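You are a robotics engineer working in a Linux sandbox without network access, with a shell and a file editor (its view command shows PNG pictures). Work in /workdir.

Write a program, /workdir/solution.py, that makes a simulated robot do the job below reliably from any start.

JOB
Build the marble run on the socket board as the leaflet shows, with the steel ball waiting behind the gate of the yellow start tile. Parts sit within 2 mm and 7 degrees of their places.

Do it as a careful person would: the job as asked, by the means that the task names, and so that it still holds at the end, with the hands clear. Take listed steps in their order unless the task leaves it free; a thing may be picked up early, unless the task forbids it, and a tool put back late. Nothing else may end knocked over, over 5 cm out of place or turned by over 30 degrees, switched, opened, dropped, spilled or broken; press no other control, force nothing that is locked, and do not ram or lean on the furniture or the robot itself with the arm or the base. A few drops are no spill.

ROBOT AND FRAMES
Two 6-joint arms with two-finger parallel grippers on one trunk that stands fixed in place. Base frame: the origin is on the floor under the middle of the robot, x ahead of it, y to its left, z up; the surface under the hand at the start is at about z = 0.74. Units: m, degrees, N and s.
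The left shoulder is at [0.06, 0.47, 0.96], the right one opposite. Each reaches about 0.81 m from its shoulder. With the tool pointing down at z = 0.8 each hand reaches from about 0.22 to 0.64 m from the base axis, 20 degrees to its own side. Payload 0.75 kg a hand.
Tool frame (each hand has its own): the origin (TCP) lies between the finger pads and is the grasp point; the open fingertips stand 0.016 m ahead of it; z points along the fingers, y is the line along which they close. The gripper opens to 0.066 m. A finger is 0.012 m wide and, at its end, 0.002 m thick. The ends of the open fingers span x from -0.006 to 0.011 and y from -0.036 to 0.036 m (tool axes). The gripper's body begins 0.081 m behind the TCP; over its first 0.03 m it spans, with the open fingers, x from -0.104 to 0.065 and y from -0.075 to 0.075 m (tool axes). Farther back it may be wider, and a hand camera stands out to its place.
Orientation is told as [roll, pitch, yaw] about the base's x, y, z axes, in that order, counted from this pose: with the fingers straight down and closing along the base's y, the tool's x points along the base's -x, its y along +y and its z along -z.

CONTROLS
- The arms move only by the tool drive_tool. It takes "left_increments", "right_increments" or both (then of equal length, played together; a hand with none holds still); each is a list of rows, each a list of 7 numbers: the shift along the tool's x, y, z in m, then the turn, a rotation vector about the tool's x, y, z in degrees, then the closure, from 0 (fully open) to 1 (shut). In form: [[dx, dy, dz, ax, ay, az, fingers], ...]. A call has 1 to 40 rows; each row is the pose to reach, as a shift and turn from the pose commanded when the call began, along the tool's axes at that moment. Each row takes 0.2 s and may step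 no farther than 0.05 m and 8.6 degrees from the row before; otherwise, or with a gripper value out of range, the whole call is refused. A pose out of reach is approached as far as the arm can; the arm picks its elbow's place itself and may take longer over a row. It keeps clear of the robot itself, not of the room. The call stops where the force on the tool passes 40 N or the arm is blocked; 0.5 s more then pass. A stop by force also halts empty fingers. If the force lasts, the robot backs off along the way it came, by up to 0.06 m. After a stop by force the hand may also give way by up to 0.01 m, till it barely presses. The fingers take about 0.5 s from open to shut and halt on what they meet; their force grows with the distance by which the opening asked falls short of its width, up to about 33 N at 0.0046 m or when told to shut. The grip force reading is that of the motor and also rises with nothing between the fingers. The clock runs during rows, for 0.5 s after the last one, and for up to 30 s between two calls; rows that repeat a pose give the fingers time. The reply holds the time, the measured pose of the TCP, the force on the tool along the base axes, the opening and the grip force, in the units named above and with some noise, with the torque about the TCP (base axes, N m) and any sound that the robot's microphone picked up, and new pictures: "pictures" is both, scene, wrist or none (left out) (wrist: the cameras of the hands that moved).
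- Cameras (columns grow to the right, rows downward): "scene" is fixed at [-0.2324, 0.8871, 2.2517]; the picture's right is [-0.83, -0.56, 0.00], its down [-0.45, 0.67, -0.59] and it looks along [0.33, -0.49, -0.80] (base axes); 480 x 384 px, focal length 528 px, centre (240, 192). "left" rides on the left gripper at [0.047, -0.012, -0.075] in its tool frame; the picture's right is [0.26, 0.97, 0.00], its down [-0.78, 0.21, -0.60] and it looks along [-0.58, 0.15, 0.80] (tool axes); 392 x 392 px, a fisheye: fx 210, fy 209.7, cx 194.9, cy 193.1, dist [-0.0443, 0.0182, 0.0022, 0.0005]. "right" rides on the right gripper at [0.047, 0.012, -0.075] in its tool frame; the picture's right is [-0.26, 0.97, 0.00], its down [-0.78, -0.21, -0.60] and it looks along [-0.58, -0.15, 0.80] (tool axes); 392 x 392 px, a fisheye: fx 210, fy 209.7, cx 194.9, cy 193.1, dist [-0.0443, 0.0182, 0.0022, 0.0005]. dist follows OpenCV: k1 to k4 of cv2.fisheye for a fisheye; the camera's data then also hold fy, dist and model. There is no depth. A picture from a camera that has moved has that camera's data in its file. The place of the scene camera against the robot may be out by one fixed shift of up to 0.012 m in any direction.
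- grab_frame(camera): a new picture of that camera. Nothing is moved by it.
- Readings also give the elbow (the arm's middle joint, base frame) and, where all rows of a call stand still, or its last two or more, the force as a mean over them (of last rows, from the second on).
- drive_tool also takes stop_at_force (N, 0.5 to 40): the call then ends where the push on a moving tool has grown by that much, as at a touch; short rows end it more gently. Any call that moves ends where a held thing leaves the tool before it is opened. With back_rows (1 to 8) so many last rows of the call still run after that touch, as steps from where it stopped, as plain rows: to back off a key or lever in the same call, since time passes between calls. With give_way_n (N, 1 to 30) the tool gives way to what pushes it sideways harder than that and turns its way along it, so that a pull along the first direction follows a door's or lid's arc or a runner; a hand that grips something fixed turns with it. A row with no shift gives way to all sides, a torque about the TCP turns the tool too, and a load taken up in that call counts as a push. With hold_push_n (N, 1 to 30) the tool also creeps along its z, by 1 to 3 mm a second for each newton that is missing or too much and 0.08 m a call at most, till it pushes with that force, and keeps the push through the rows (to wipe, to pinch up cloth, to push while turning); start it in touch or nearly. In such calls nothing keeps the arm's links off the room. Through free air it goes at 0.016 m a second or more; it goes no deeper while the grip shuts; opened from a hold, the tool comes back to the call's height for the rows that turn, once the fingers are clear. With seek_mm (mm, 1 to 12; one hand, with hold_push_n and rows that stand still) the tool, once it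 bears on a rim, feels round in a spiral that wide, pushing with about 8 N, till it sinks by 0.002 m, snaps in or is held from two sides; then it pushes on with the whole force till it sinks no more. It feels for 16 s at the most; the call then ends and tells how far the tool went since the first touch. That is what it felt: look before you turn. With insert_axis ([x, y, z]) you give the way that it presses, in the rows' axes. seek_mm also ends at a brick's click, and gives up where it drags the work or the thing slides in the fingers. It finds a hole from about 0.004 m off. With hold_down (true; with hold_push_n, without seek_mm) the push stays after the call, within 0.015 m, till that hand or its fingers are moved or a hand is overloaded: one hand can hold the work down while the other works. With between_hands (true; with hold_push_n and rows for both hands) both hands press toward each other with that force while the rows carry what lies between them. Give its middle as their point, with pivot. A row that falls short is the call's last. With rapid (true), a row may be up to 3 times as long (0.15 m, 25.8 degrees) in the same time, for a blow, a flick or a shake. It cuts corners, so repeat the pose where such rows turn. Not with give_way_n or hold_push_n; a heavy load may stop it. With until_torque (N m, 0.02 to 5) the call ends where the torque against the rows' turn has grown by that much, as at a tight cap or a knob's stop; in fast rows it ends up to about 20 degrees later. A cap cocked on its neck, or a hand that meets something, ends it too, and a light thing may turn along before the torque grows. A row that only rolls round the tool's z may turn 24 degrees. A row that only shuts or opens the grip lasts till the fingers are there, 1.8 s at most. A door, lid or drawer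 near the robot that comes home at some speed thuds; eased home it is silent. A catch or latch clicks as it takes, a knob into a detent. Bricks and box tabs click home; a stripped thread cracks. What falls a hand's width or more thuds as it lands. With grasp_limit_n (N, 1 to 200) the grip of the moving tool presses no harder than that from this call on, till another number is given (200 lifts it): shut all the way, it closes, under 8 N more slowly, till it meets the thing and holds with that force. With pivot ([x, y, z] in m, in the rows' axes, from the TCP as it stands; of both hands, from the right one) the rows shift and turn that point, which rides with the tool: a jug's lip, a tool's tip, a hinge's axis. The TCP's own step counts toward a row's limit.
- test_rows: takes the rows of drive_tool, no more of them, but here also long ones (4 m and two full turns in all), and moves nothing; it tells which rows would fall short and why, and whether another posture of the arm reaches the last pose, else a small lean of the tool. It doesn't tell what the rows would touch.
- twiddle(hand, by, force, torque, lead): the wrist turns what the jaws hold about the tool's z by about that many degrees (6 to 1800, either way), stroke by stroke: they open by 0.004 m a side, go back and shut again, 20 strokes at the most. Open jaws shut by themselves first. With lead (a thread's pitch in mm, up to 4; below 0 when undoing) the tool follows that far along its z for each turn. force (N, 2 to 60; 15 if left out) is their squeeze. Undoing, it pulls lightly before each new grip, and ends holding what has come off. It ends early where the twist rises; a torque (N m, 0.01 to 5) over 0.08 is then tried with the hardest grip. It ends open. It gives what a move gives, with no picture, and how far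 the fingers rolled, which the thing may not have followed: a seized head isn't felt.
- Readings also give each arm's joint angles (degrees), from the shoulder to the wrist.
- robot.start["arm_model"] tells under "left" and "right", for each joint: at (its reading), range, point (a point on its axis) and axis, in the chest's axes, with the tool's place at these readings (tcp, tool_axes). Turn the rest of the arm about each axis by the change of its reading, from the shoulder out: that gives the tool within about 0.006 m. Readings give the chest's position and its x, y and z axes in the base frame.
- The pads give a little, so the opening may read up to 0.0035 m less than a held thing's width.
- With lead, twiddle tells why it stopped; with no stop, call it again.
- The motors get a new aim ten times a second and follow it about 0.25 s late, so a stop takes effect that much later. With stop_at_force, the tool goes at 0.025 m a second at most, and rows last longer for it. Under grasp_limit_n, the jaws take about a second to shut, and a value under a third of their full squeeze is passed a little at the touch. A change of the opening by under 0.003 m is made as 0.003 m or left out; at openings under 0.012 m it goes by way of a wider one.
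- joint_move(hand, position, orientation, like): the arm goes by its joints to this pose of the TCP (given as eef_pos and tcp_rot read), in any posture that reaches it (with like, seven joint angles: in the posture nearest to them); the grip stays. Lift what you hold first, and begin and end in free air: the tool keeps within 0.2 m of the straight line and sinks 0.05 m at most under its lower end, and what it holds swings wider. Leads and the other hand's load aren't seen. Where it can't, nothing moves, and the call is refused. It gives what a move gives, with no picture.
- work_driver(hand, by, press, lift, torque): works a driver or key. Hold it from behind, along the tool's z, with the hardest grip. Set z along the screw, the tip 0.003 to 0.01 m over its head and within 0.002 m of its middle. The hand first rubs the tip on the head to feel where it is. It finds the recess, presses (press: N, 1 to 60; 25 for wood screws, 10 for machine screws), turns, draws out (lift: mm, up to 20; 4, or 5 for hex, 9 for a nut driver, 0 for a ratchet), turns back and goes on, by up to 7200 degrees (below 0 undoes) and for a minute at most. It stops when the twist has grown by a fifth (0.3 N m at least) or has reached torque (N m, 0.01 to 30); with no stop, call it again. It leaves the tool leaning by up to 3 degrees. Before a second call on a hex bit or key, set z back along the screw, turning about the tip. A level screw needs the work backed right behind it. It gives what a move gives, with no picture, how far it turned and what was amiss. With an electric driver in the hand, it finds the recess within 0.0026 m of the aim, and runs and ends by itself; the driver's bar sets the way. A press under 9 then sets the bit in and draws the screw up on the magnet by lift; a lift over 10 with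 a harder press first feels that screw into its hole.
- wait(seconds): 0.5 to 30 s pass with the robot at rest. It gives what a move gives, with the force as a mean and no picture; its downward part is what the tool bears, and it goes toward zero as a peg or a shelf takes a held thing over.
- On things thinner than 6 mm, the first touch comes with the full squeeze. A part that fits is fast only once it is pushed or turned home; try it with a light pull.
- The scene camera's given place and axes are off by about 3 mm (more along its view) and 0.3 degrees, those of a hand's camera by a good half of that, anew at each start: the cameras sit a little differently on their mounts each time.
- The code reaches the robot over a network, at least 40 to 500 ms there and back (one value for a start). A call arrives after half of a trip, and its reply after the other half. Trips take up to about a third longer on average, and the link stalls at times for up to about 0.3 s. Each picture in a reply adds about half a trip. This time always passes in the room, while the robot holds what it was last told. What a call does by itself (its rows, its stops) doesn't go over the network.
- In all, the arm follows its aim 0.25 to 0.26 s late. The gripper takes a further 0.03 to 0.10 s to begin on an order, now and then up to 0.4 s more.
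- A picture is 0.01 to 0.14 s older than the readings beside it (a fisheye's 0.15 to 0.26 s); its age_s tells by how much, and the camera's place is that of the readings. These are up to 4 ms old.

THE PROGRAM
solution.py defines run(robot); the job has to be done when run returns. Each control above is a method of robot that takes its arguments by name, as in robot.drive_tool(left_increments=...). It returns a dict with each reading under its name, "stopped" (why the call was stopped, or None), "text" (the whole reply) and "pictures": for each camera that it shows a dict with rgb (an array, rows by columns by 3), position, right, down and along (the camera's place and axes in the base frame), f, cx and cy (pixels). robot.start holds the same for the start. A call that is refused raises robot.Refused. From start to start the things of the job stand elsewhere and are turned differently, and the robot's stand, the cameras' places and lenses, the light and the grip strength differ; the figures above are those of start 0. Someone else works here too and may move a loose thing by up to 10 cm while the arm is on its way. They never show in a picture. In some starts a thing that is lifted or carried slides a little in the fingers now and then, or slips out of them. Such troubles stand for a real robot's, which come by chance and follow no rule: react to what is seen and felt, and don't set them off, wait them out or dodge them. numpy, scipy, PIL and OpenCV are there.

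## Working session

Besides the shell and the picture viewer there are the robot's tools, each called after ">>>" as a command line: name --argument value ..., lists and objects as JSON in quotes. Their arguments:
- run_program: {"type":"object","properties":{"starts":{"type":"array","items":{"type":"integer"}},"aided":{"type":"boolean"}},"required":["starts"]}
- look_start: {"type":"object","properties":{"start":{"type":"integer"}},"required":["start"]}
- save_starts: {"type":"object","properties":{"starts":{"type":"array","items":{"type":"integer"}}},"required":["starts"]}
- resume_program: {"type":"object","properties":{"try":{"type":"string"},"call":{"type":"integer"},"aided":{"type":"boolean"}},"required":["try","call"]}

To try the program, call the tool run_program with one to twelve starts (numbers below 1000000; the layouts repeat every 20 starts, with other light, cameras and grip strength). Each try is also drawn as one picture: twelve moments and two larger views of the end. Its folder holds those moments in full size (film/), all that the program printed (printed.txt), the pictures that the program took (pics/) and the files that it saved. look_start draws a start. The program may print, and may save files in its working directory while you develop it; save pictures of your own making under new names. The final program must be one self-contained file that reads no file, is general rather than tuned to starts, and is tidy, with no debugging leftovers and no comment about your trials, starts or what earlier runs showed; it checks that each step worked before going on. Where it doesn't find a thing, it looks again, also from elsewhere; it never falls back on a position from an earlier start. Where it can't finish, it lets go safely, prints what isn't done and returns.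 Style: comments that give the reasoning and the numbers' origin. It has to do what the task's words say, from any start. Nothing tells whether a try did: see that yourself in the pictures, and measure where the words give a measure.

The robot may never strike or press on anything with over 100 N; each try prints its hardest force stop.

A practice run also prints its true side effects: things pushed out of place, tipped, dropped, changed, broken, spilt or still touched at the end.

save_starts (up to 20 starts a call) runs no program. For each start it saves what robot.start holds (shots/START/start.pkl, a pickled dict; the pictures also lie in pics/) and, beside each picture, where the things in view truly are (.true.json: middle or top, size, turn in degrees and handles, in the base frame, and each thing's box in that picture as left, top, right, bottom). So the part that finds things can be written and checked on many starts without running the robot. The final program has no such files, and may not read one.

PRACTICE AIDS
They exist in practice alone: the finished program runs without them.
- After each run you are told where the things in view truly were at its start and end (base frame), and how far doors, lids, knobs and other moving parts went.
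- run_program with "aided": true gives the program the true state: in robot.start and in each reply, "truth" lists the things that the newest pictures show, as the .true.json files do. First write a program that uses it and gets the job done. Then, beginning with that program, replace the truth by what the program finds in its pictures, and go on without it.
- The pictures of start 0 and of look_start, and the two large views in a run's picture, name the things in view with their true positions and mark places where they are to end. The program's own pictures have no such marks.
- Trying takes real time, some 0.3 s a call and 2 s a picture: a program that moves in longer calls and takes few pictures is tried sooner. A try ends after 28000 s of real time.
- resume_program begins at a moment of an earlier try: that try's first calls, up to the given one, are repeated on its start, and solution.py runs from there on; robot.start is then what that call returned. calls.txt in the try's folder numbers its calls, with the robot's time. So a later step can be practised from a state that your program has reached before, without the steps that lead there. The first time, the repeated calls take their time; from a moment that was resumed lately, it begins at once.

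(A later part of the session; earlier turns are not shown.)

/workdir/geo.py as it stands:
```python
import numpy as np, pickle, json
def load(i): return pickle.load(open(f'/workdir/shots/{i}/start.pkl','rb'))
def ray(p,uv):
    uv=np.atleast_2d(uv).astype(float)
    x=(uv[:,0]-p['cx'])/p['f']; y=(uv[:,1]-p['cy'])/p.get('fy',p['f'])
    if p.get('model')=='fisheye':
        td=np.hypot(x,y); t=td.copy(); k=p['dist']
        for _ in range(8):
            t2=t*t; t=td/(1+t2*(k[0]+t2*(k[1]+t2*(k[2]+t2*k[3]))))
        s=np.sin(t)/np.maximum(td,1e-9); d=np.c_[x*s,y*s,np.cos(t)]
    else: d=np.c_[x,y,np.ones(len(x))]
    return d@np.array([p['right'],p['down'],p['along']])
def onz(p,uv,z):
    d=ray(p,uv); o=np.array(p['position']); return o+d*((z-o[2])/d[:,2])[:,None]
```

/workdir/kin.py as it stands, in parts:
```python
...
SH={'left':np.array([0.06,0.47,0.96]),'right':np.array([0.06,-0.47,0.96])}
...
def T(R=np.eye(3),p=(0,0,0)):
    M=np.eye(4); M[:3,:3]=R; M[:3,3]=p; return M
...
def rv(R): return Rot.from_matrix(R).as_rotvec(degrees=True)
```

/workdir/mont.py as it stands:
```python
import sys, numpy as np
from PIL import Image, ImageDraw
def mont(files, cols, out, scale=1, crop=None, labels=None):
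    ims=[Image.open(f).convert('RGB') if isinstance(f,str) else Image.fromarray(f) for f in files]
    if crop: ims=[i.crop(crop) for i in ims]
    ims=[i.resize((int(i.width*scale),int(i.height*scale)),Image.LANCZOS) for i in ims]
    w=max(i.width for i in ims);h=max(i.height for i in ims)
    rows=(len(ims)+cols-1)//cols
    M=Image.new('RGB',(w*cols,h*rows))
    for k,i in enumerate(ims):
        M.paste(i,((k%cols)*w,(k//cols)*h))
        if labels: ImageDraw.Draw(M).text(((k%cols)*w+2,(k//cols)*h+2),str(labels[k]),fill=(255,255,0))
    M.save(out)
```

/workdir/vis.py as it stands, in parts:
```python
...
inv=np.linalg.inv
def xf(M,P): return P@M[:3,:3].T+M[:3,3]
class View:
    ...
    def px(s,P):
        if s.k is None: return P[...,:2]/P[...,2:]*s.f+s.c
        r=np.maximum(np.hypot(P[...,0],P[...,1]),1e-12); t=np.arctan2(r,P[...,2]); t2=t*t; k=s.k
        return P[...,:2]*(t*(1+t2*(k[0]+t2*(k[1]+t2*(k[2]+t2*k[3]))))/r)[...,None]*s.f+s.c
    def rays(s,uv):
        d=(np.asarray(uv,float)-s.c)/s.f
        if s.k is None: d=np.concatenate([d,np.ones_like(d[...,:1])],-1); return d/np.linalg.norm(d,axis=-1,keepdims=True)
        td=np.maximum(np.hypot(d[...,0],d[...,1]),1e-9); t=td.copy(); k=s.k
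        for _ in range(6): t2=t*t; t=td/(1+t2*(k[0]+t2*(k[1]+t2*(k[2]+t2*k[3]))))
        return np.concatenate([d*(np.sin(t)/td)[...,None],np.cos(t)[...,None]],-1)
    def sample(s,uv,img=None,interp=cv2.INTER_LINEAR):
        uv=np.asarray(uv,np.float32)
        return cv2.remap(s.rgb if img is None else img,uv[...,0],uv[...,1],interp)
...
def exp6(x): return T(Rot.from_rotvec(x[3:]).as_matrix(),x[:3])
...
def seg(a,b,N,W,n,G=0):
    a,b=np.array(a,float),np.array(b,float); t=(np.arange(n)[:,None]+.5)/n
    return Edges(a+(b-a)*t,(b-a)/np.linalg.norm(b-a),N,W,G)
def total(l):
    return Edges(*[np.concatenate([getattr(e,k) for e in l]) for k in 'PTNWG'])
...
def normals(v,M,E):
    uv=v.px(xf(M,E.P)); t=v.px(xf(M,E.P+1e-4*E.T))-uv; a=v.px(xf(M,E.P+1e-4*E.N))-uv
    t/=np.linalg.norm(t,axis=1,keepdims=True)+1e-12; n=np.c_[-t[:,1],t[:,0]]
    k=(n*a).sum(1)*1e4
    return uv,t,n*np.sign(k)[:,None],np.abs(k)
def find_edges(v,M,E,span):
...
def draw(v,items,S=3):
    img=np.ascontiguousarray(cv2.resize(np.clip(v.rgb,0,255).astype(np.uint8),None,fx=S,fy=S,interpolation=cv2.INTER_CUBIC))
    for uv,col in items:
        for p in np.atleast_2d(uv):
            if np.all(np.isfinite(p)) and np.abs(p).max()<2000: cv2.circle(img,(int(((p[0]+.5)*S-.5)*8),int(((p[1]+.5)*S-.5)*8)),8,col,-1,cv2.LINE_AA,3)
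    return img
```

View /workdir/v/a.png

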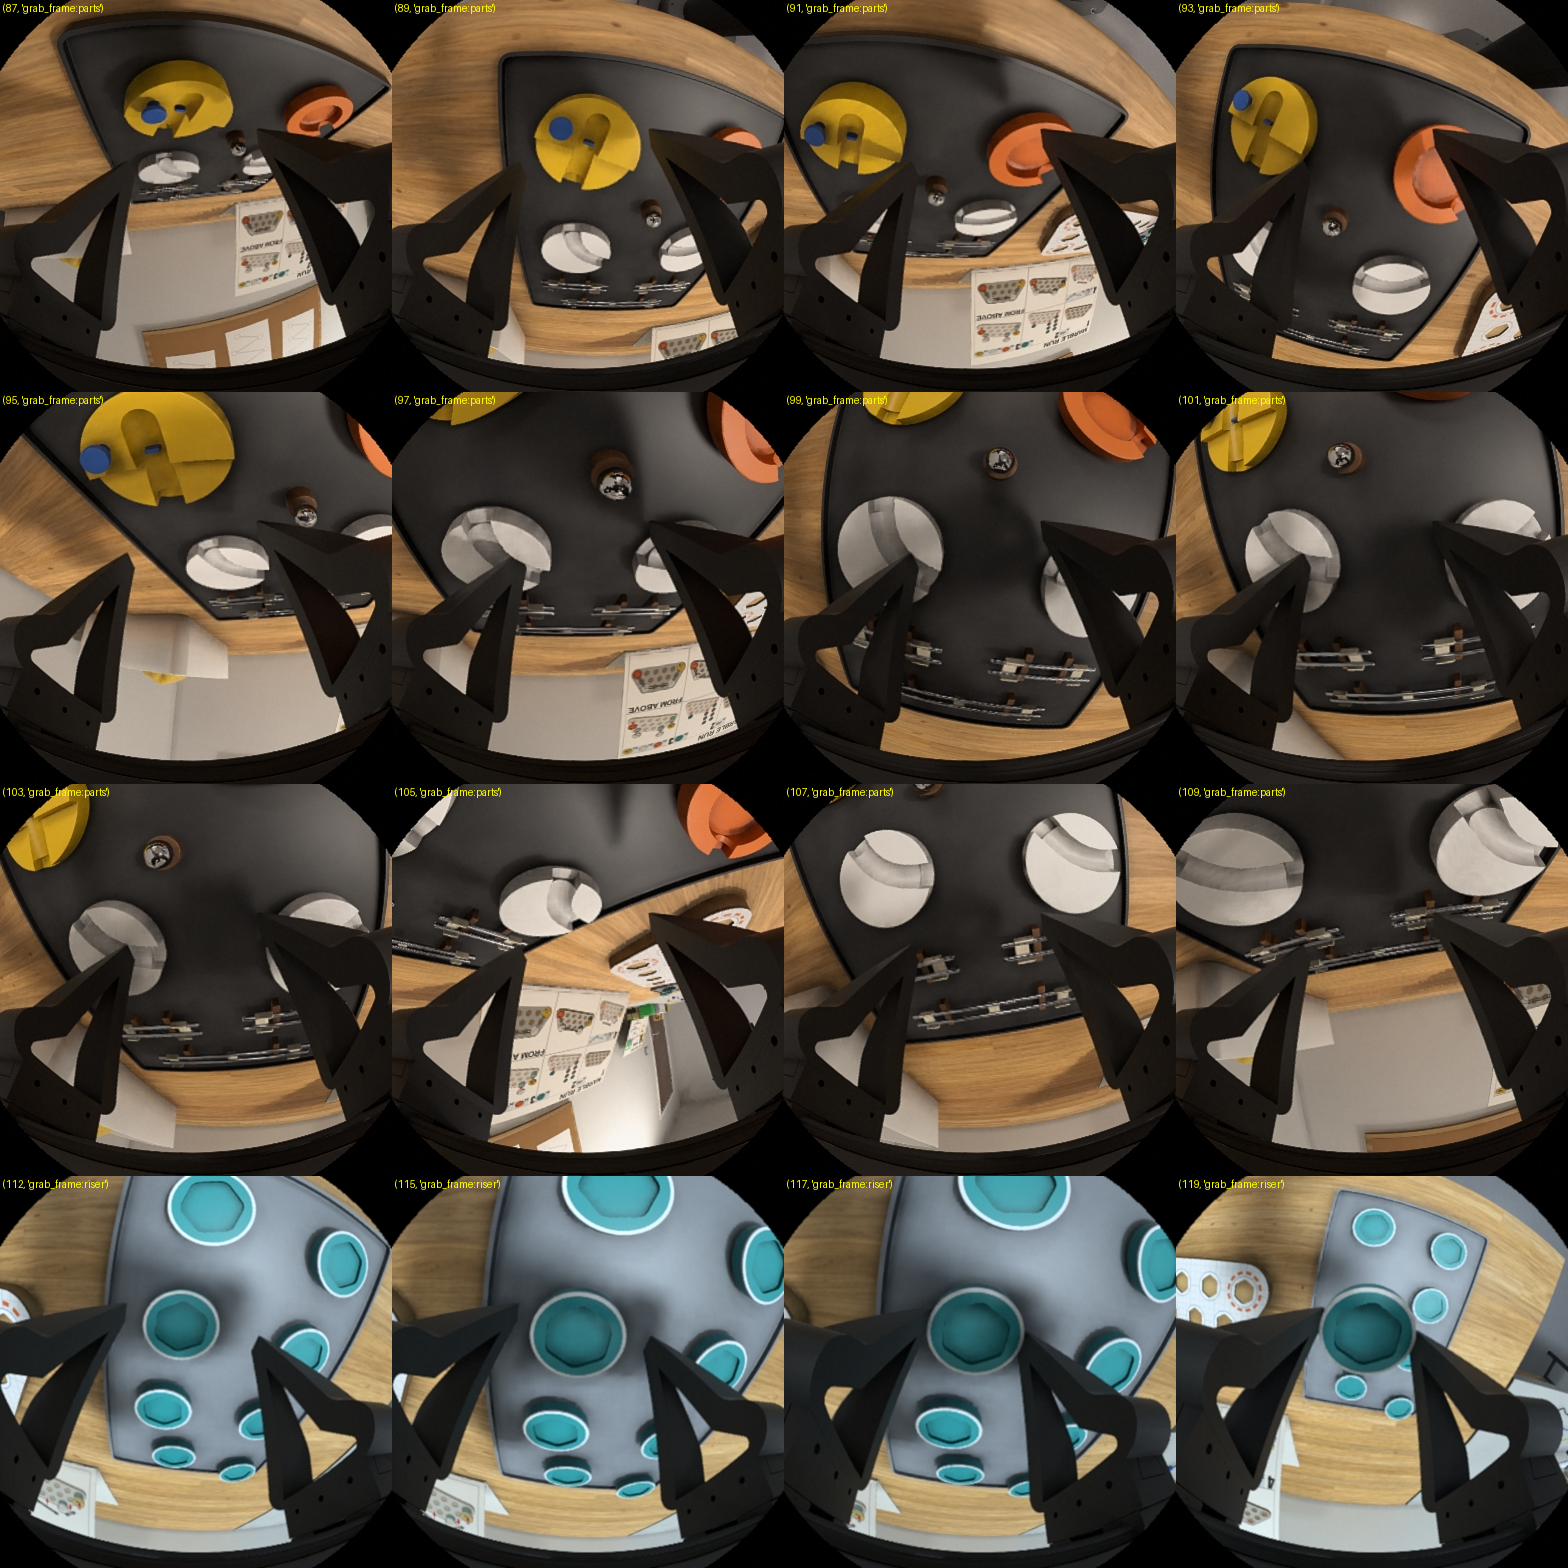

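```bash
cd /workdir && python3 -c "
from geo import *
from kin import *
np.set_printoptions(precision=4,suppress=True,linewidth=200)
for i in range(20):
    s=load(i); t=json.load(open(f'shots/{i}/pics/000_scene.true.json'))
    t=t if isinstance(t,list) else [v for v in t.values() if isinstance(v,list) and v and isinstance(v[0],dict)][0]
    b=[x for x in t if x['name']=='socket board'][0]
    print(i,s['chest position'],np.round(rv(np.array(s['chest axes']).T),2),b['centre'],b['yaw'],b['foot_top_z'],len(t),'f',s['pictures']['left']['f'],s['pictures']['right']['f'])
s=load(0); print(s.keys()); print({k:v for k,v in s['pictures']['left'].items() if k!='rgb'})
for h in SH: print(h,s['arm_model'][h])
print(json.load(open(f'shots/0/pics/000_scene.true.json')).keys())
L=pickle.load(open('runs/005_start0/log.pkl','rb'))
print({tuple(o['chest position']) for n,k,o,c in L if 'chest position' in o})
print([(n,o['clock']) for n,k,o,c in L[:12] if 'clock' in o]); print(L[3][2]['text']); print(L[3][2].keys())
"
```

```text
0 [-0.0, -0.0, 0.9598] [0.   0.   0.02] [0.489, 0.026, 0.748] -94.0 [0.74, 0.756] 16 f 210.0 210.0
1 [-0.0001, -0.0001, 0.9602] [0. 0. 0.] [0.541, -0.012, 0.748] -91.0 [0.74, 0.756] 16 f 210.0 210.0
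2 [-0.0002, -0.0, 0.9599] [0.   0.   0.02] [0.556, 0.005, 0.748] -87.0 [0.74, 0.756] 16 f 210.0 210.0
3 [-0.0001, -0.0001, 0.96] [0. 0. 0.] [0.557, 0.11, 0.748] -95.0 [0.74, 0.756] 16 f 210.0 210.0
4 [0.0, -0.0001, 0.9599] [0.   0.   0.02] [0.495, 0.097, 0.748] -96.0 [0.74, 0.756] 16 f 210.0 210.0
5 [-0.0001, 0.0001, 0.9598] [0. 0. 0.] [0.442, 0.001, 0.748] -101.0 [0.74, 0.756] 16 f 210.0 210.0
6 [-0.0, 0.0, 0.96] [0. 0. 0.] [0.498, 0.093, 0.748] 99.0 [0.74, 0.756] 16 f 210.0 210.0
7 [0.0001, 0.0, 0.96] [0. 0. 0.] [0.505, 0.029, 0.748] -93.0 [0.74, 0.756] 16 f 210.0 210.0
8 [-0.0, -0.0002, 0.96] [0. 0. 0.] [0.512, 0.072, 0.748] -87.0 [0.74, 0.756] 16 f 210.0 210.0
9 [-0.0, -0.0, 0.9603] [0.   0.   0.02] [0.455, -0.029, 0.748] -89.0 [0.74, 0.756] 16 f 210.0 210.0
10 [0.0002, -0.0, 0.96] [0.   0.   0.02] [0.52, 0.041, 0.748] -89.0 [0.74, 0.756] 16 f 210.0 210.0
11 [-0.0001, -0.0001, 0.9601] [0.   0.   0.02] [0.45, 0.004, 0.748] -94.0 [0.74, 0.756] 16 f 210.0 210.0
12 [0.0001, -0.0001, 0.9599] [0.   0.   0.02] [0.447, 0.059, 0.748] -86.0 [0.74, 0.756] 16 f 210.0 210.0
13 [-0.0002, 0.0001, 0.9598] [0. 0. 0.] [0.45, -0.02, 0.748] -92.0 [0.74, 0.756] 16 f 210.0 210.0
14 [-0.0001, -0.0001, 0.9599] [0.   0.   0.02] [0.548, 0.007, 0.748] -86.0 [0.74, 0.756] 16 f 210.0 210.0
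15 [-0.0, -0.0003, 0.9599] [0. 0. 0.] [0.439, 0.013, 0.748] -89.0 [0.74, 0.756] 16 f 210.0 210.0
16 [-0.0001, 0.0001, 0.9599] [0. 0. 0.] [0.473, 0.104, 0.748] -89.0 [0.74, 0.756] 16 f 210.0 210.0
17 [-0.0001, 0.0, 0.9599] [0.   0.   0.02] [0.493, -0.013, 0.748] -104.0 [0.74, 0.756] 16 f 210.0 210.0
18 [-0.0001, -0.0001, 0.9599] [0.   0.   0.02] [0.442, 0.082, 0.748] -84.0 [0.74, 0.756] 16 f 210.0 210.0
19 [-0.0001, -0.0, 0.96] [0. 0. 0.] [0.461, 0.024, 0.748] -92.0 [0.74, 0.756] 16 f 210.0 210.0
dict_keys(['stopped', 'text', 'clock', 'left_eef_pos', 'left_tcp_rot', 'left_force', 'left_wrist_torque', 'left_finger_gap', 'left_gripper_force', 'left_joint angles', 'left_elbow', 'right_eef_pos', 'right_tcp_rot', 'right_force', 'right_wrist_torque', 'right_finger_gap', 'right_gripper_force', 'right_joint angles', 'right_elbow', 'chest position', 'chest axes', 'pictures', 'arm_model'])
{'position': array([0.2852, 0.111 , 1.13  ]), 'right': array([-0.255 ,  0.9669,  0.0114]), 'down': array([0.778 , 0.1982, 0.5962]), 'along': array([ 0.5742,  0.1609, -0.8028]), 'f': 210.0, 'cx': 194.9, 'cy': 193.1, 'fy': 209.7, 'dist': array([-0.0443,  0.0182,  0.0022,  0.0005]), 'model': 'fisheye', 'age_s': 0.244}
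left {'at': [51.85, 16.68, 0.0, 68.76, -0.07, 95.25, 51.74], 'range': [[-175.0, 175.0], [-104.0, 70.0], [0.0, 0.0], [2.0, 178.0], [-175.0, 175.0], [-105.0, 126.0], [-175.0, 175.0]], 'point': [[0.06, 0.47, -0.048], [0.06, 0.47, 0.0], [0.06, 0.47, 0.0], [0.1484, 0.3574, 0.2703], [0.2716, 0.2007, 0.2862], [0.3332, 0.1223, 0.2942], [0.3325, 0.1233, 0.1894]], 'axis': [[0.0, 0.0, -1.0], [0.7863, 0.6178, 0.0], [0.0, 0.0, 0.0], [0.7863, 0.6178, 0.0], [-0.6158, 0.7839, -0.0796], [0.7863, 0.6179, 0.0011], [0.0065, -0.0101, 0.9999]], 'slides': [False, False, False, False, False, False, False], 'tcp': [0.332, 0.1243, 0.0944], 'tool_axes': [[-1.0, 0.0009, 0.0057], [0.001, 0.9999, 0.0101], [-0.0057, 0.0101, -0.9999]]}
right {'at': [50.09, 6.69, 0.0, 83.69, 0.03, 90.26, 49.96], 'range': [[-175.0, 175.0], [-104.0, 70.0], [0.0, 0.0], [2.0, 178.0], [-175.0, 175.0], [-105.0, 126.0], [-175.0, 175.0]], 'point': [[0.06, -0.47, -0.0481], [0.06, -0.47, 0.0], [0.06, -0.47, 0.0], [0.1204, -0.3978, 0.291], [0.2487, -0.2444, 0.2897], [0.3128, -0.1677, 0.289], [0.312, -0.1686, 0.1843]], 'axis': [[0.0, 0.0, 1.0], [-0.7671, 0.6415, 0.0], [0.0, 0.0, 0.0], [-0.7671, 0.6415, 0.0], [0.6415, 0.7671, -0.0067], [-0.7671, 0.6415, 0.0005], [-0.0076, -0.0083, -0.9999]], 'slides': [False, False, False, False, False, False, False], 'tcp': [0.3114, -0.1693, 0.0893], 'tool_axes': [[-1.0, -0.0015, 0.0068], [-0.0016, 1.0, -0.0083], [-0.0068, -0.0083, -0.9999]]}
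dict_keys(['time_s', 'things'])
{(-0.0001, 0.0001, 0.9598), (-0.0004, 0.0002, 0.9598), (-0.0, -0.0, 0.9598)}
[('start', 0.0), ('joint_move:', 1.5), ('joint_move:', 3.0), ('drive_tool:', 4.6), ('drive_tool:', 6.4), ('drive_tool:', 8.2), ('drive_tool:', 10.2), ('drive_tool:', 12.8)]
clock: 4.6
left_eef_pos: [0.4363, 0.181, 0.8472]
left_tcp_rot: [0.1, -3.2, -37.6]
left_force: [9.1, -7.0, -0.4]
left_mean force: [8.66, -7.01, -0.75]
left_wrist_torque: [0.22, 0.28, 0.02]
left_finger_gap: 0.066
left_gripper_force: 0.1
left_joint angles: [37.5, 29.7, 0.0, 89.0, -0.1, 58.1, -0.1]
left_elbow: [0.2191, 0.3478, 1.191]
right_eef_pos: [0.3296, -0.35, 0.9721]
right_tcp_rot: [0.1, 1.6, 23.8]
right_force: [9.6, 5.9, 1.3]
right_mean force: [9.55, 5.08, 1.3]
right_wrist_torque: [-0.14, 0.23, 0.01]
right_finger_gap: 0.066
right_gripper_force: 0.1
right_joint angles: [23.9, -8.3, 0.0, 116.5, 0.1, 73.5, 0.0]
right_elbow: [0.074, -0.4639, 1.2649]
left joints allow a turn about the tool's z of: [170.0, -170.0]
chest position: [-0.0, -0.0, 0.9598]
chest axes: [[1.0, 0.0, 0.0], [0.0, 1.0, 0.0], [0.0, 0.0, 1.0]]
dict_keys(['stopped', 'text', 'clock', 'left_eef_pos', 'left_tcp_rot', 'left_force', 'left_mean force', 'left_wrist_torque', 'left_finger_gap', 'left_gripper_force', 'left_joint angles', 'left_elbow', 'right_eef_pos', 'right_tcp_rot', 'right_force', 'right_mean force', 'right_wrist_torque', 'right_finger_gap', 'right_gripper_force', 'right_joint angles', 'right_elbow', "left joints allow a turn about the tool's z of", 'chest position', 'chest axes', 'truth', 'pictures'])
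```

```bash
cd /workdir && python3 -c "
import pickle
from mont import *
import numpy as np, cv2
L=pickle.load(open('runs/005_start0/log.pkl','rb'))
ims=[]
for h in ('left','right'):
    P=[o['pictures'][h]['rgb'] for n,k,o,c in L if n.endswith(':cal') and k['camera']==h]
    m=np.max(P,0)
    m=(255*(m/255.)**0.6).astype(np.uint8)
    im=cv2.resize(m[90:392],None,fx=3,fy=3,interpolation=cv2.INTER_CUBIC)
    for x in range(0,392,20):
        for y in range(100,392,20): cv2.circle(im,(x*3+1,(y-90)*3+1),2 if x%100==0 and y%100==0 else 1,(255,0,0),-1)
    ims.append(im)
mont(ims,1,'v/a.png')
print([(i,n,L[i-1][2].get('left_finger_gap'),L[i-1][2].get('right_finger_gap')) for i,(n,k,o,c) in enumerate(L) if n.endswith('fing')])
"
```

```text
[(34, 'grab_frame:fing', 0.05, 0.066), (36, 'grab_frame:fing', 0.033, 0.066), (38, 'grab_frame:fing', 0.017, 0.066), (40, 'grab_frame:fing', 0.0, 0.066), (42, 'grab_frame:fing', 0.0658, 0.066), (76, 'grab_frame:fing', 0.0658, 0.05), (78, 'grab_frame:fing', 0.0658, 0.033), (80, 'grab_frame:fing', 0.0658, 0.017), (82, 'grab_frame:fing', 0.0658, 0.0), (84, 'grab_frame:fing', 0.0658, 0.0655)]
```

View /workdir/v/a.png

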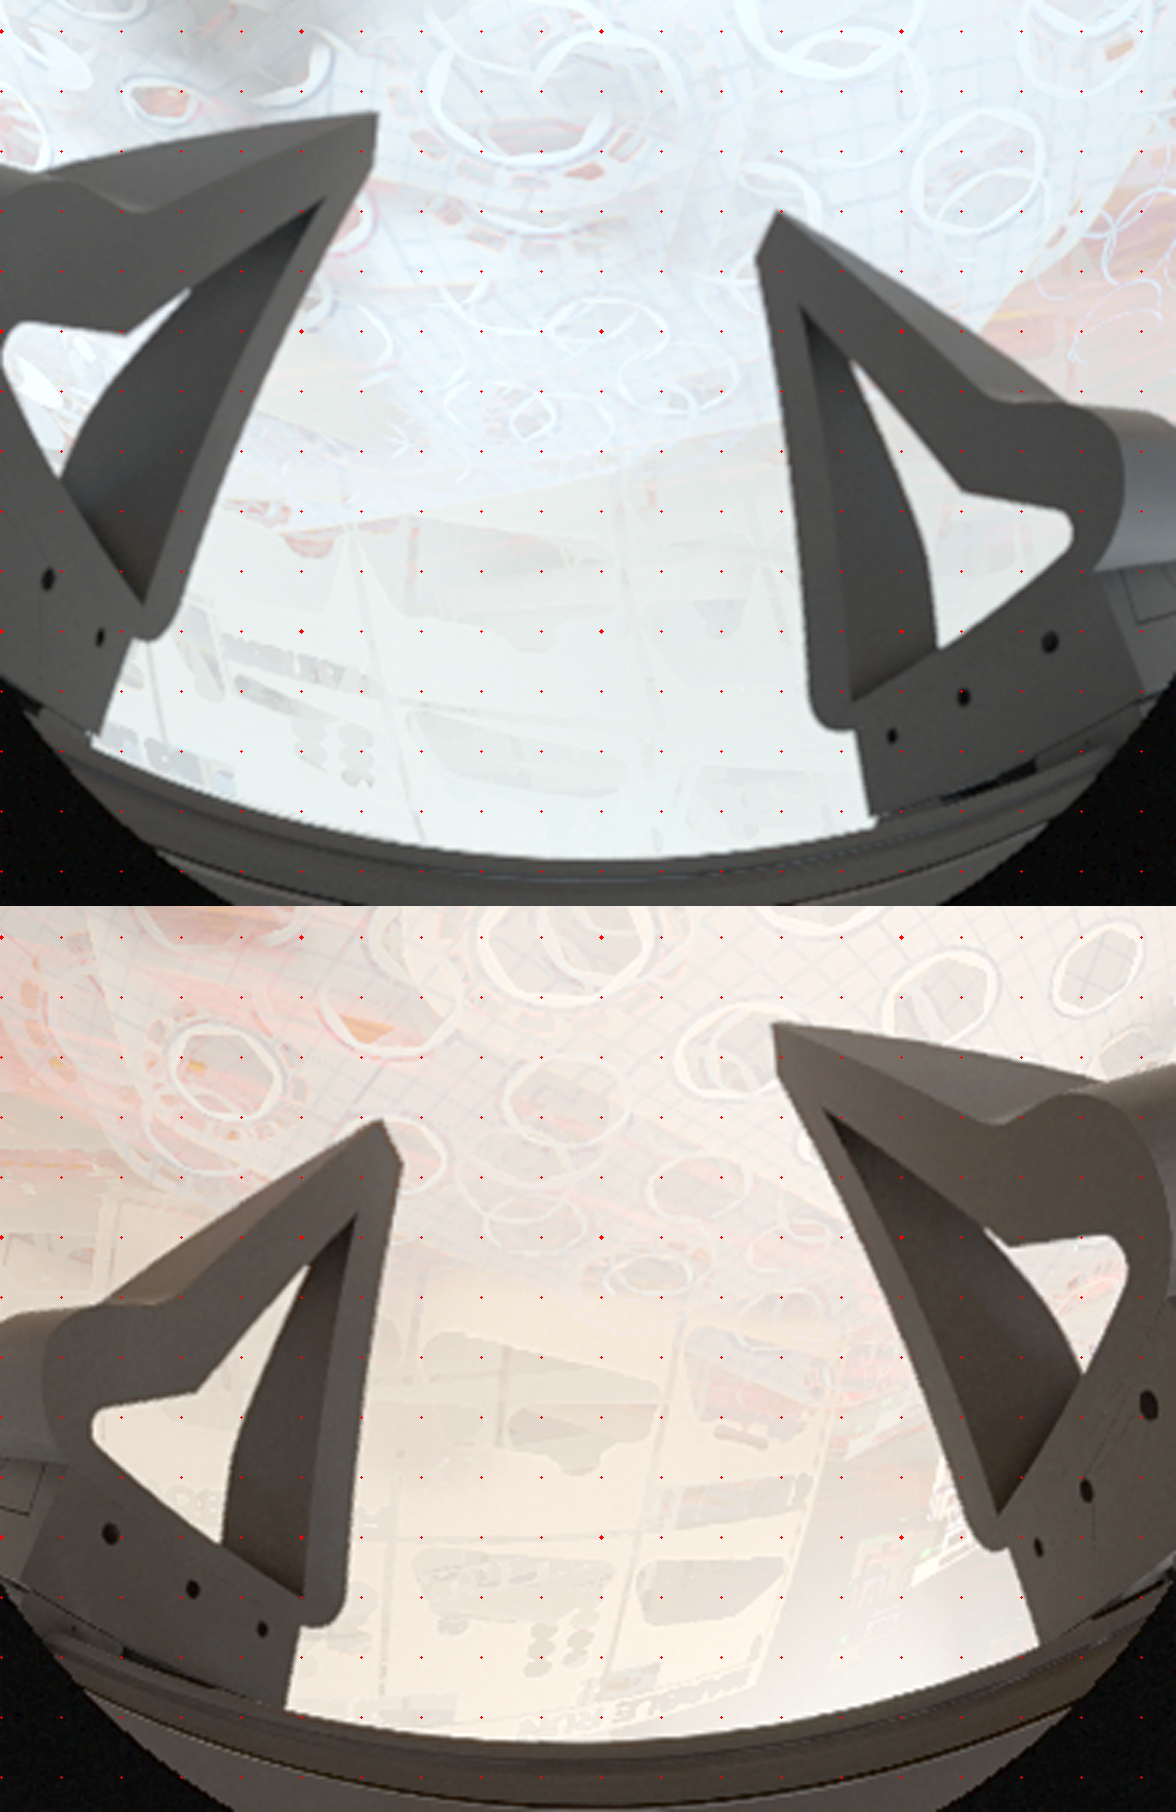

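```bash
cd /workdir && cat > c8.py <<'EOF'
from vis import *
from geo import load
import pickle
from mont import *
from scipy.optimize import least_squares
np.set_printoptions(precision=2,suppress=True,linewidth=200)
X=pickle.load(open('X.pkl','rb'))
data=[]
for i in range(20):
    s=load(i)
    for h in SH: data.append((h,View(s['pictures'][h]),0.066,(i,h)))
L=pickle.load(open('runs/005_start0/log.pkl','rb'))
for i,(n,k,o,c) in enumerate(L):
    if n.endswith('fing') and 0.02<L[i-1][2][k['camera']+'_finger_gap']: data.append((k['camera'],View(o['pictures'][k['camera']]),L[i-1][2][k['camera']+'_finger_gap'],(0,k['camera'])))
for h in SH:
    P=[o['pictures'][h] for n,k,o,c in L if n.endswith(':cal') and k['camera']==h]
    data.append((h,View({**P[0],'rgb':np.max([p['rgb'] for p in P],0)}),0.0658,(0,h)))
keys=sorted({d[3] for d in data})
def model(m,gap):
    E=[]
    for s in (-1,1):
        f=lambda x,y,z:np.array([x/1e3,s*(gap/2+y/1e3),z/1e3])
        N,F,G,K0,K=f(m[0],0,m[1]),f(m[2],0,m[3]),f(m[4],0,-45),f(m[5],m[6],m[1]),f(m[7],m[8],-25)
        lerp=lambda a,b,t:a+(b-a)*t
        W=(1/3,)*3
        E+=[seg(lerp(N,F,.12),lerp(N,F,.88),(0,0,1),W,6,0),seg(lerp(F,G,.02),G,(-1,0,0),W,14,1),seg(lerp(K0,K,.03),K,(1,0,0.3),W,14,2)]
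    return total(E)
m=np.array([9,15.5,-2,15.5,-22,9,0,18.5,9.]); Ms={k:np.zeros(6) for k in keys}
for rnd,span in enumerate((8,5,3,2,2)):
    obs=[]
    for h,v,g,k in data:
        q,n,b,_=find_edges(v,inv(X[h]@exp6(Ms[k])),model(m,g),span); obs.append((q,n,b>8))
    def rs(m,x,j):
        h,v,g,k=data[j]; q,n,ok=obs[j]
        return (((q-v.px(xf(inv(X[h]@exp6(x)),model(m,g).P)))*n).sum(1))[ok]
    for it in range(3):
        n=9+6*len(keys); H=np.zeros((n,n)); G=np.zeros(n); R=[]
        for j,d in enumerate(data):
            a=9+6*keys.index(d[3]); x=Ms[d[3]]; r=rs(m,x,j)
            J=np.stack([(r-rs(m+1e-3*e,x,j))*1e3 for e in np.eye(9)]+[(r-rs(m,x+1e-6*e,j))*1e6 for e in np.eye(6)],1)
            w=1/(1+(r/max(0.4,span/4))**2)**2; ix=np.r_[0:9,a:a+6]
            H[np.ix_(ix,ix)]+=J.T@(J*w[:,None]); G[ix]+=J.T@(w*r); R+=list(r)
        pr=np.r_[[1e-2]*9,np.tile([(0.3/1e-3)**2]*3+[(0.3/0.002)**2]*3,len(keys))]; cur=np.r_[np.zeros(9),np.ravel([Ms[k] for k in keys])]
        dx=np.linalg.solve(H+np.diag(pr),G-pr*cur); m=m+dx[:9]
        for a,k in enumerate(keys): Ms[k]=Ms[k]+dx[9+6*a:15+6*a]
    print(m,np.median(np.abs(R)))
for h in SH:
    A=np.array([Ms[k] for k in keys if k[1]==h]); print(h,A.mean(0)*1e3,A.std(0)*1e3,Ms[0,h]*1e3,'tool',X[h][:3,:3]@Ms[0,h][:3]*1e3)
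ims=[]
for j in (-1,-2,40,41):
    h,v,g,k=data[j]; ims.append(draw(v,[(v.px(xf(inv(X[h]@exp6(Ms[k])),model(m,g).P)),(255,0,0))],2)[200:])
mont(ims,2,'v/a.png')
EOF
python3 c8.py
```

```text
[ 30.15  15.93  -0.27  16.7  -16.59   8.3    1.75  17.25  16.23] 0.46728749862002505
[ 29.12  14.7   -1.26  17.22 -14.24   8.86   1.6   17.2   17.27] 0.17142126435682392
[ 29.28  14.51  -1.24  17.26 -14.26   9.     1.4   17.3   16.99] 0.14375814656727023
[ 29.06  14.88  -1.31  17.03 -14.34   8.82   1.6   17.11  17.65] 0.1266536544594002
[ 29.22  15.17  -1.34  16.86 -14.35   8.75   1.5   17.09  17.72] 0.1213428420458541
left [ 0.19 -0.25  0.44  0.31  0.52  0.16] [0.88 1.22 1.85 1.18 1.41 1.59] [ 0.81  2.41 -3.46 -2.45 -0.62  0.15] tool [ 0.33  0.74 -4.22]
right [ 0.03  0.29 -0.41 -0.2   0.67  0.61] [0.92 1.1  1.42 1.17 1.16 2.08] [ 0.32  1.68  0.09 -2.52  3.43  2.29] tool [-1.43 -0.05 -0.93]
```

View /workdir/v/a.png

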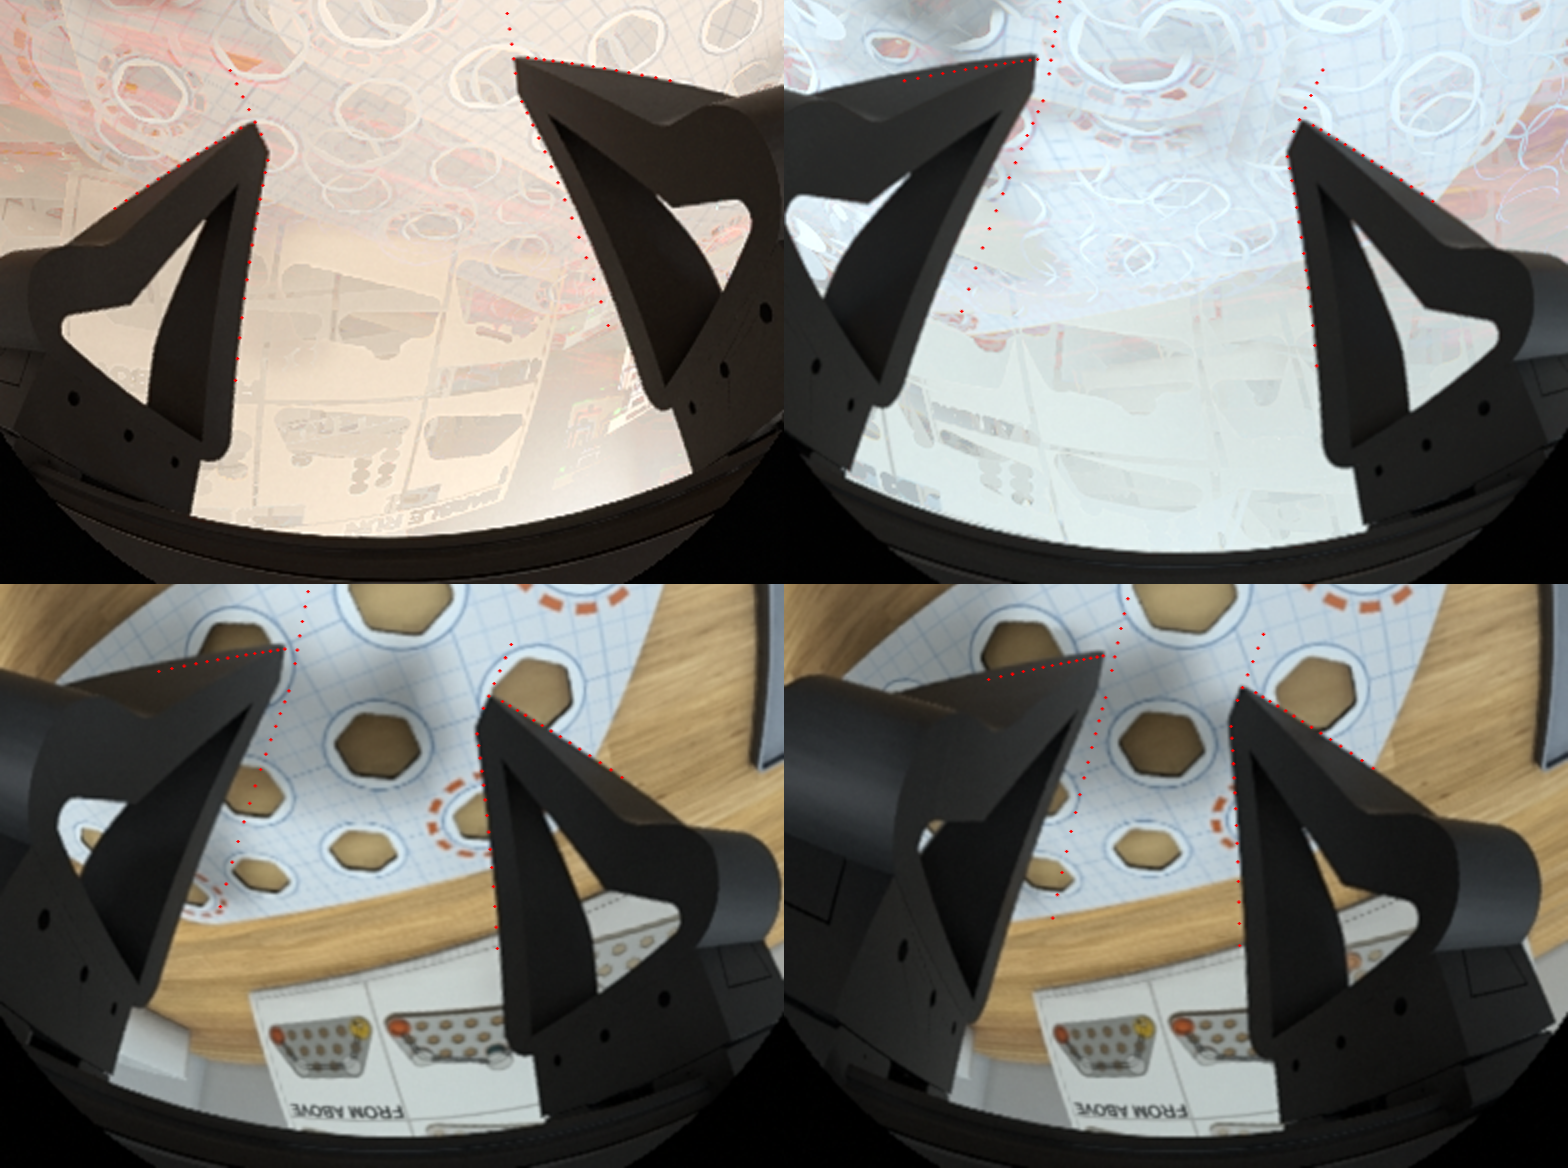

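```bash
cd /workdir && python3 - <<'EOF'
s=open('c8.py').read()
a=s.index('def model'); b=s.index('for rnd,span')
s=s[:a]+'''
def pts(m,gap,s):
    f=lambda x,y,z:np.array([x/1e3,s*(gap/2+y/1e3),z/1e3])
    return f(m[0],0,m[1]),f(m[2],0,m[3]),f(m[4],0,-45),f(m[0],m[6],m[1]),f(m[7],m[8],-25)
def model(m,gap):
    E=[]
    for s in (-1,1):
        N,F,G,K0,K=pts(m,gap,s)
        lerp=lambda a,b,t:a+(b-a)*t
        W=(1/3,)*3
        E+=[seg(lerp(N,F,.15),lerp(N,F,.85),(0,-s,0),W,6,0),seg(lerp(F,G,.03),G,(0,-s,0),W,14,1),seg(lerp(K0,K,.05),K,(1,0,0.3),W,14,2)]
    return total(E)
O={('left',-1):[(125.7,127),(124,144.7),(59.7,293),(66.3,135.7)],('left',1):[(259,159.3),(251.7,175.7),(269,323),(330,206)],('right',-1):[(127,161),(134,175.7),(115,323),(33,223)],('right',1):[(257,128.7),(258.7,145.7),(321.3,294.7),(340,142.5)]}
V={'left':data[-2][1],'right':data[-1][1]}
def r0(x):
    r=[]
    for (h,s),o in O.items():
        y=x[9:12] if h=='left' else x[12:15]; M=inv(X[h]@exp6(np.r_[y/1e3,0,0,0])); N,F,G,K0,K=[xf(M,p) for p in pts(x[:9],0.0658,s)]; v=V[h]; d=v.rays(o)
        r+=list(v.px(N)-o[0])+list(v.px(F)-o[1])
        for a,b,e in ((F,G,d[2]),(K0,K,d[3])): n=np.cross(a,b); r.append(210*n@e/np.linalg.norm(n))
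    return np.r_[r,x[9:]*0.3,x[5],x[6],(x[7]-20)*0.01]
s=least_squares(r0,np.r_[9,15.5,-2,15.5,-22,0,0,18.5,9.,np.zeros(6)]); print(s.x,s.fun)
m=s.x[:9]; Ms={}
import itertools
for h,v,g,k in data:
    if k in Ms: continue
    E=model(m,g); uv,t,n,_=normals(v,inv(X[h]),E); G=cv2.GaussianBlur(np.log(v.rgb.mean(2)+20),(0,0),1)
    D=np.array(list(itertools.product(np.arange(-4,4.1,0.5),repeat=3)))*1e-3
    u=v.px(xf(inv(X[h]),E.P)[None]-D[:,None]); sc=np.clip(v.sample(u+n,G)-v.sample(u-n,G),-.4,.4).mean(1)
    Ms[k]=np.r_[D[sc.argmax()],0,0,0]
'''+s[b:].replace('(8,5,3,2,2)','(3,2,2,2)').replace('[1e-2]*9','[1e-2]*5+[1e2]*2+[1e-2]*2')
open('c8.py','w').write(s)
EOF
python3 c8.py
```

```text
[ 10.87  14.94   1.45  15.16 -10.14   0.     0.03  19.06  15.32   3.51   0.34   1.7   -0.88   0.59  -1.01] [-1.66  0.2  -1.88  0.28  2.29  0.34 -1.09 -0.35 -0.99 -1.41  1.85  0.39  0.87 -0.95  1.04 -0.68 -1.89  0.25  2.2  -0.4   2.67  0.17 -3.26  0.17  1.05  0.1   0.51 -0.26  0.18 -0.3   0.    0.03 -0.01]
[  9.19  15.55  -0.87  15.72 -12.93   0.    -0.02  18.34  13.8 ] 0.24039619547832716
[  9.27  15.23  -0.78  15.36 -13.39   0.    -0.04  17.83  15.47] 0.15276781786230897
[  9.25  15.35  -0.83  15.49 -13.51   0.    -0.05  17.72  15.92] 0.1346841020196361
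[  9.22  15.45  -0.86  15.6  -13.59   0.    -0.04  17.66  16.13] 0.12954956361305847
left [ 0.64 -0.23  0.42  0.43  0.34  0.2 ] [0.98 1.13 1.46 0.95 1.49 2.09] [ 2.42  1.54  2.31 -2.06  1.81 -4.92] tool [-1.91  3.    0.94]
right [-0.35  0.44 -0.27 -0.27  0.83  0.53] [0.86 1.15 1.81 1.14 1.26 1.85] [ 0.18  1.89 -0.89 -2.5   3.78  3.9 ] tool [-0.99 -0.08 -1.84]
```

View /workdir/v/a.png

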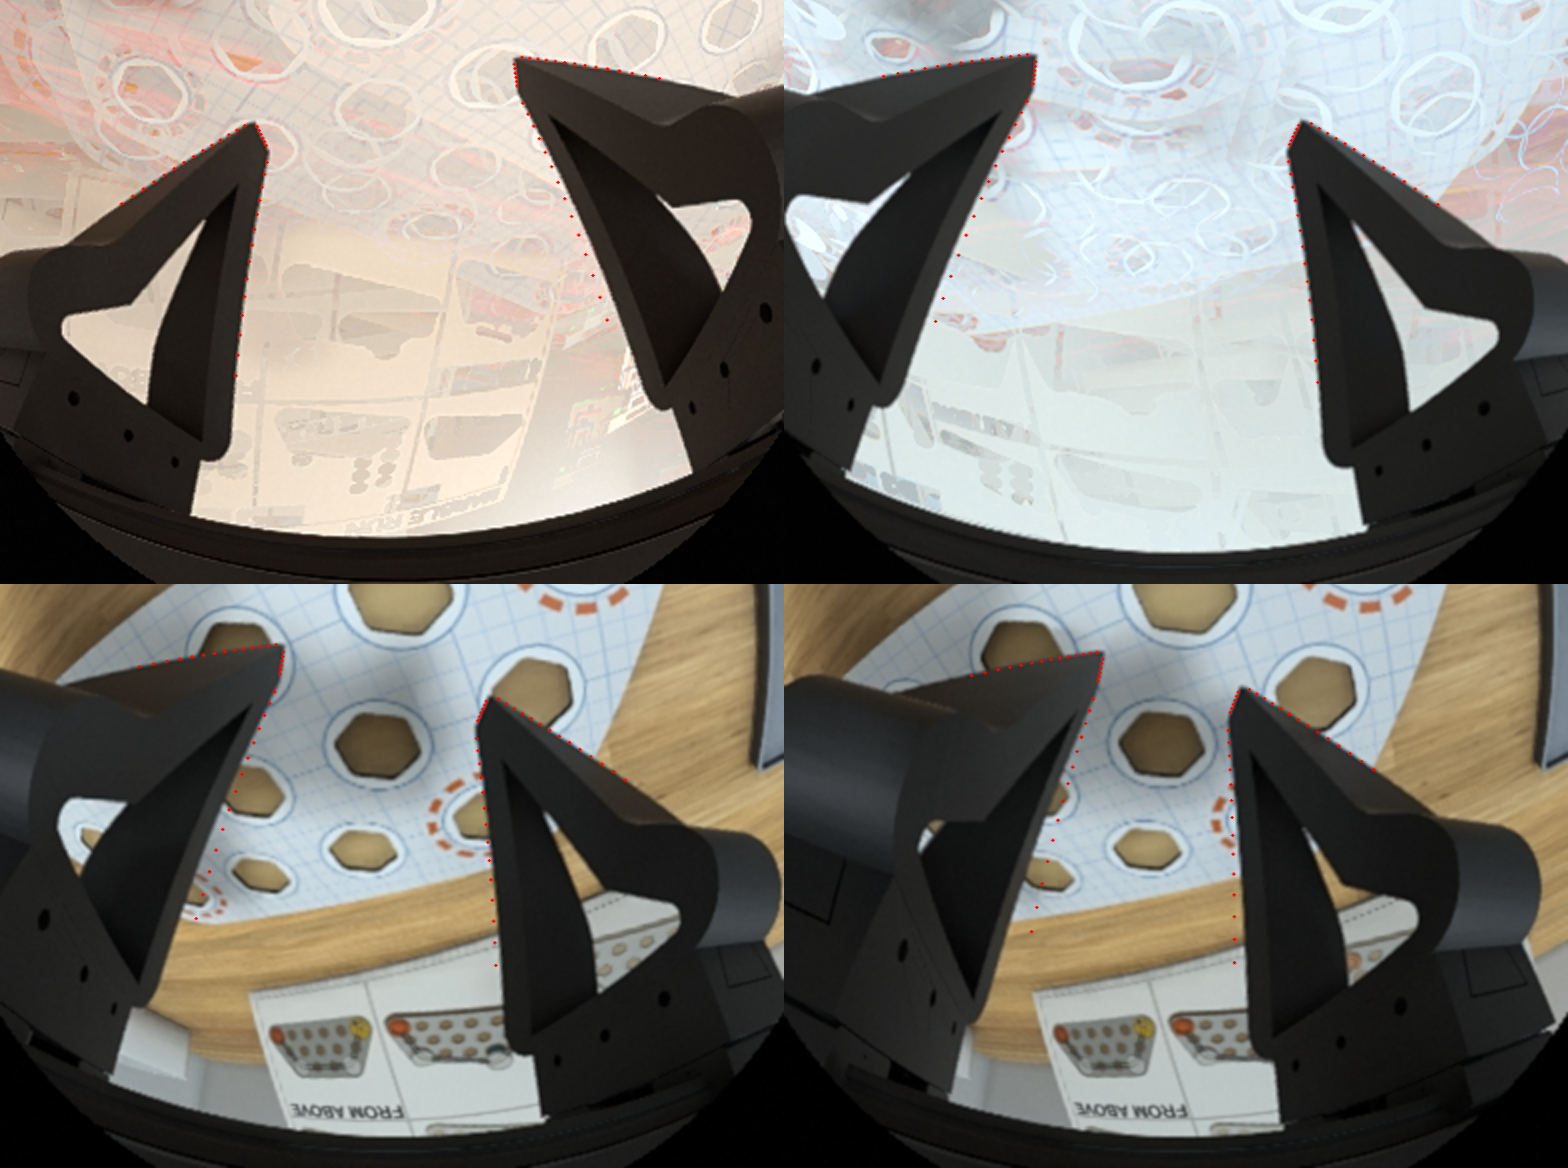

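```bash
cd /workdir && sed -i 's/return f(m\[0\],0,m\[1\]),f(m\[2\],0,m\[3\]),f(m\[4\],0,-45),f(m\[0\],m\[6\],m\[1\])/return f(m[0],m[6],m[1]),f(m[2],m[6],m[3]),f(m[4],m[5],-45),f(m[0],m[6],m[1])/; s/x\[5\],x\[6\],(x/x[5]*.01,x[6],(x/; s/\[1e-2\]\*5+\[1e2\]\*2+\[1e-2\]\*2/[1e-2]*9/' c8.py && python3 c8.py
```

```text
[ 10.6   15.58   1.1   15.83 -21.17   5.81   0.06  17.35  21.95   2.75   0.16   1.69   0.15   0.39  -1.28] [ 0.07  0.52 -0.21  0.64 -0.1   0.43 -0.06 -0.02 -0.01 -1.12  0.22  0.47 -0.42 -0.52 -0.2  -0.33  0.22  0.29 -0.17  0.07  0.39  0.63 -0.1   0.21  0.82  0.05  0.51  0.04  0.12 -0.38  0.06  0.06 -0.03]
[  8.78  16.86  -1.59  16.89 -23.14   5.84   0.12  16.77  19.41] 0.10004239898964984
[  8.78  16.83  -1.59  16.85 -23.1    5.83   0.12  16.71  19.6 ] 0.09350263763016686
[  8.78  16.83  -1.59  16.84 -23.1    5.83   0.11  16.71  19.59] 0.09232684176796851
[  8.79  16.83  -1.59  16.84 -23.1    5.83   0.11  16.71  19.59] 0.0929232912237868
left [ 0.08 -0.45  0.53 -0.07  1.41  0.32] [1.09 1.09 1.88 0.81 0.94 1.87] [ 2.07  1.36  2.8  -1.39  2.79 -3.93] tool [-2.14  2.71  1.43]
right [ 0.31  0.4  -0.57  0.08  0.48  1.65] [0.96 1.13 2.32 0.81 1.14 1.88] [ 0.65  1.56  0.01 -1.8   1.34  1.7 ] tool [-1.38  0.31 -0.92]
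```

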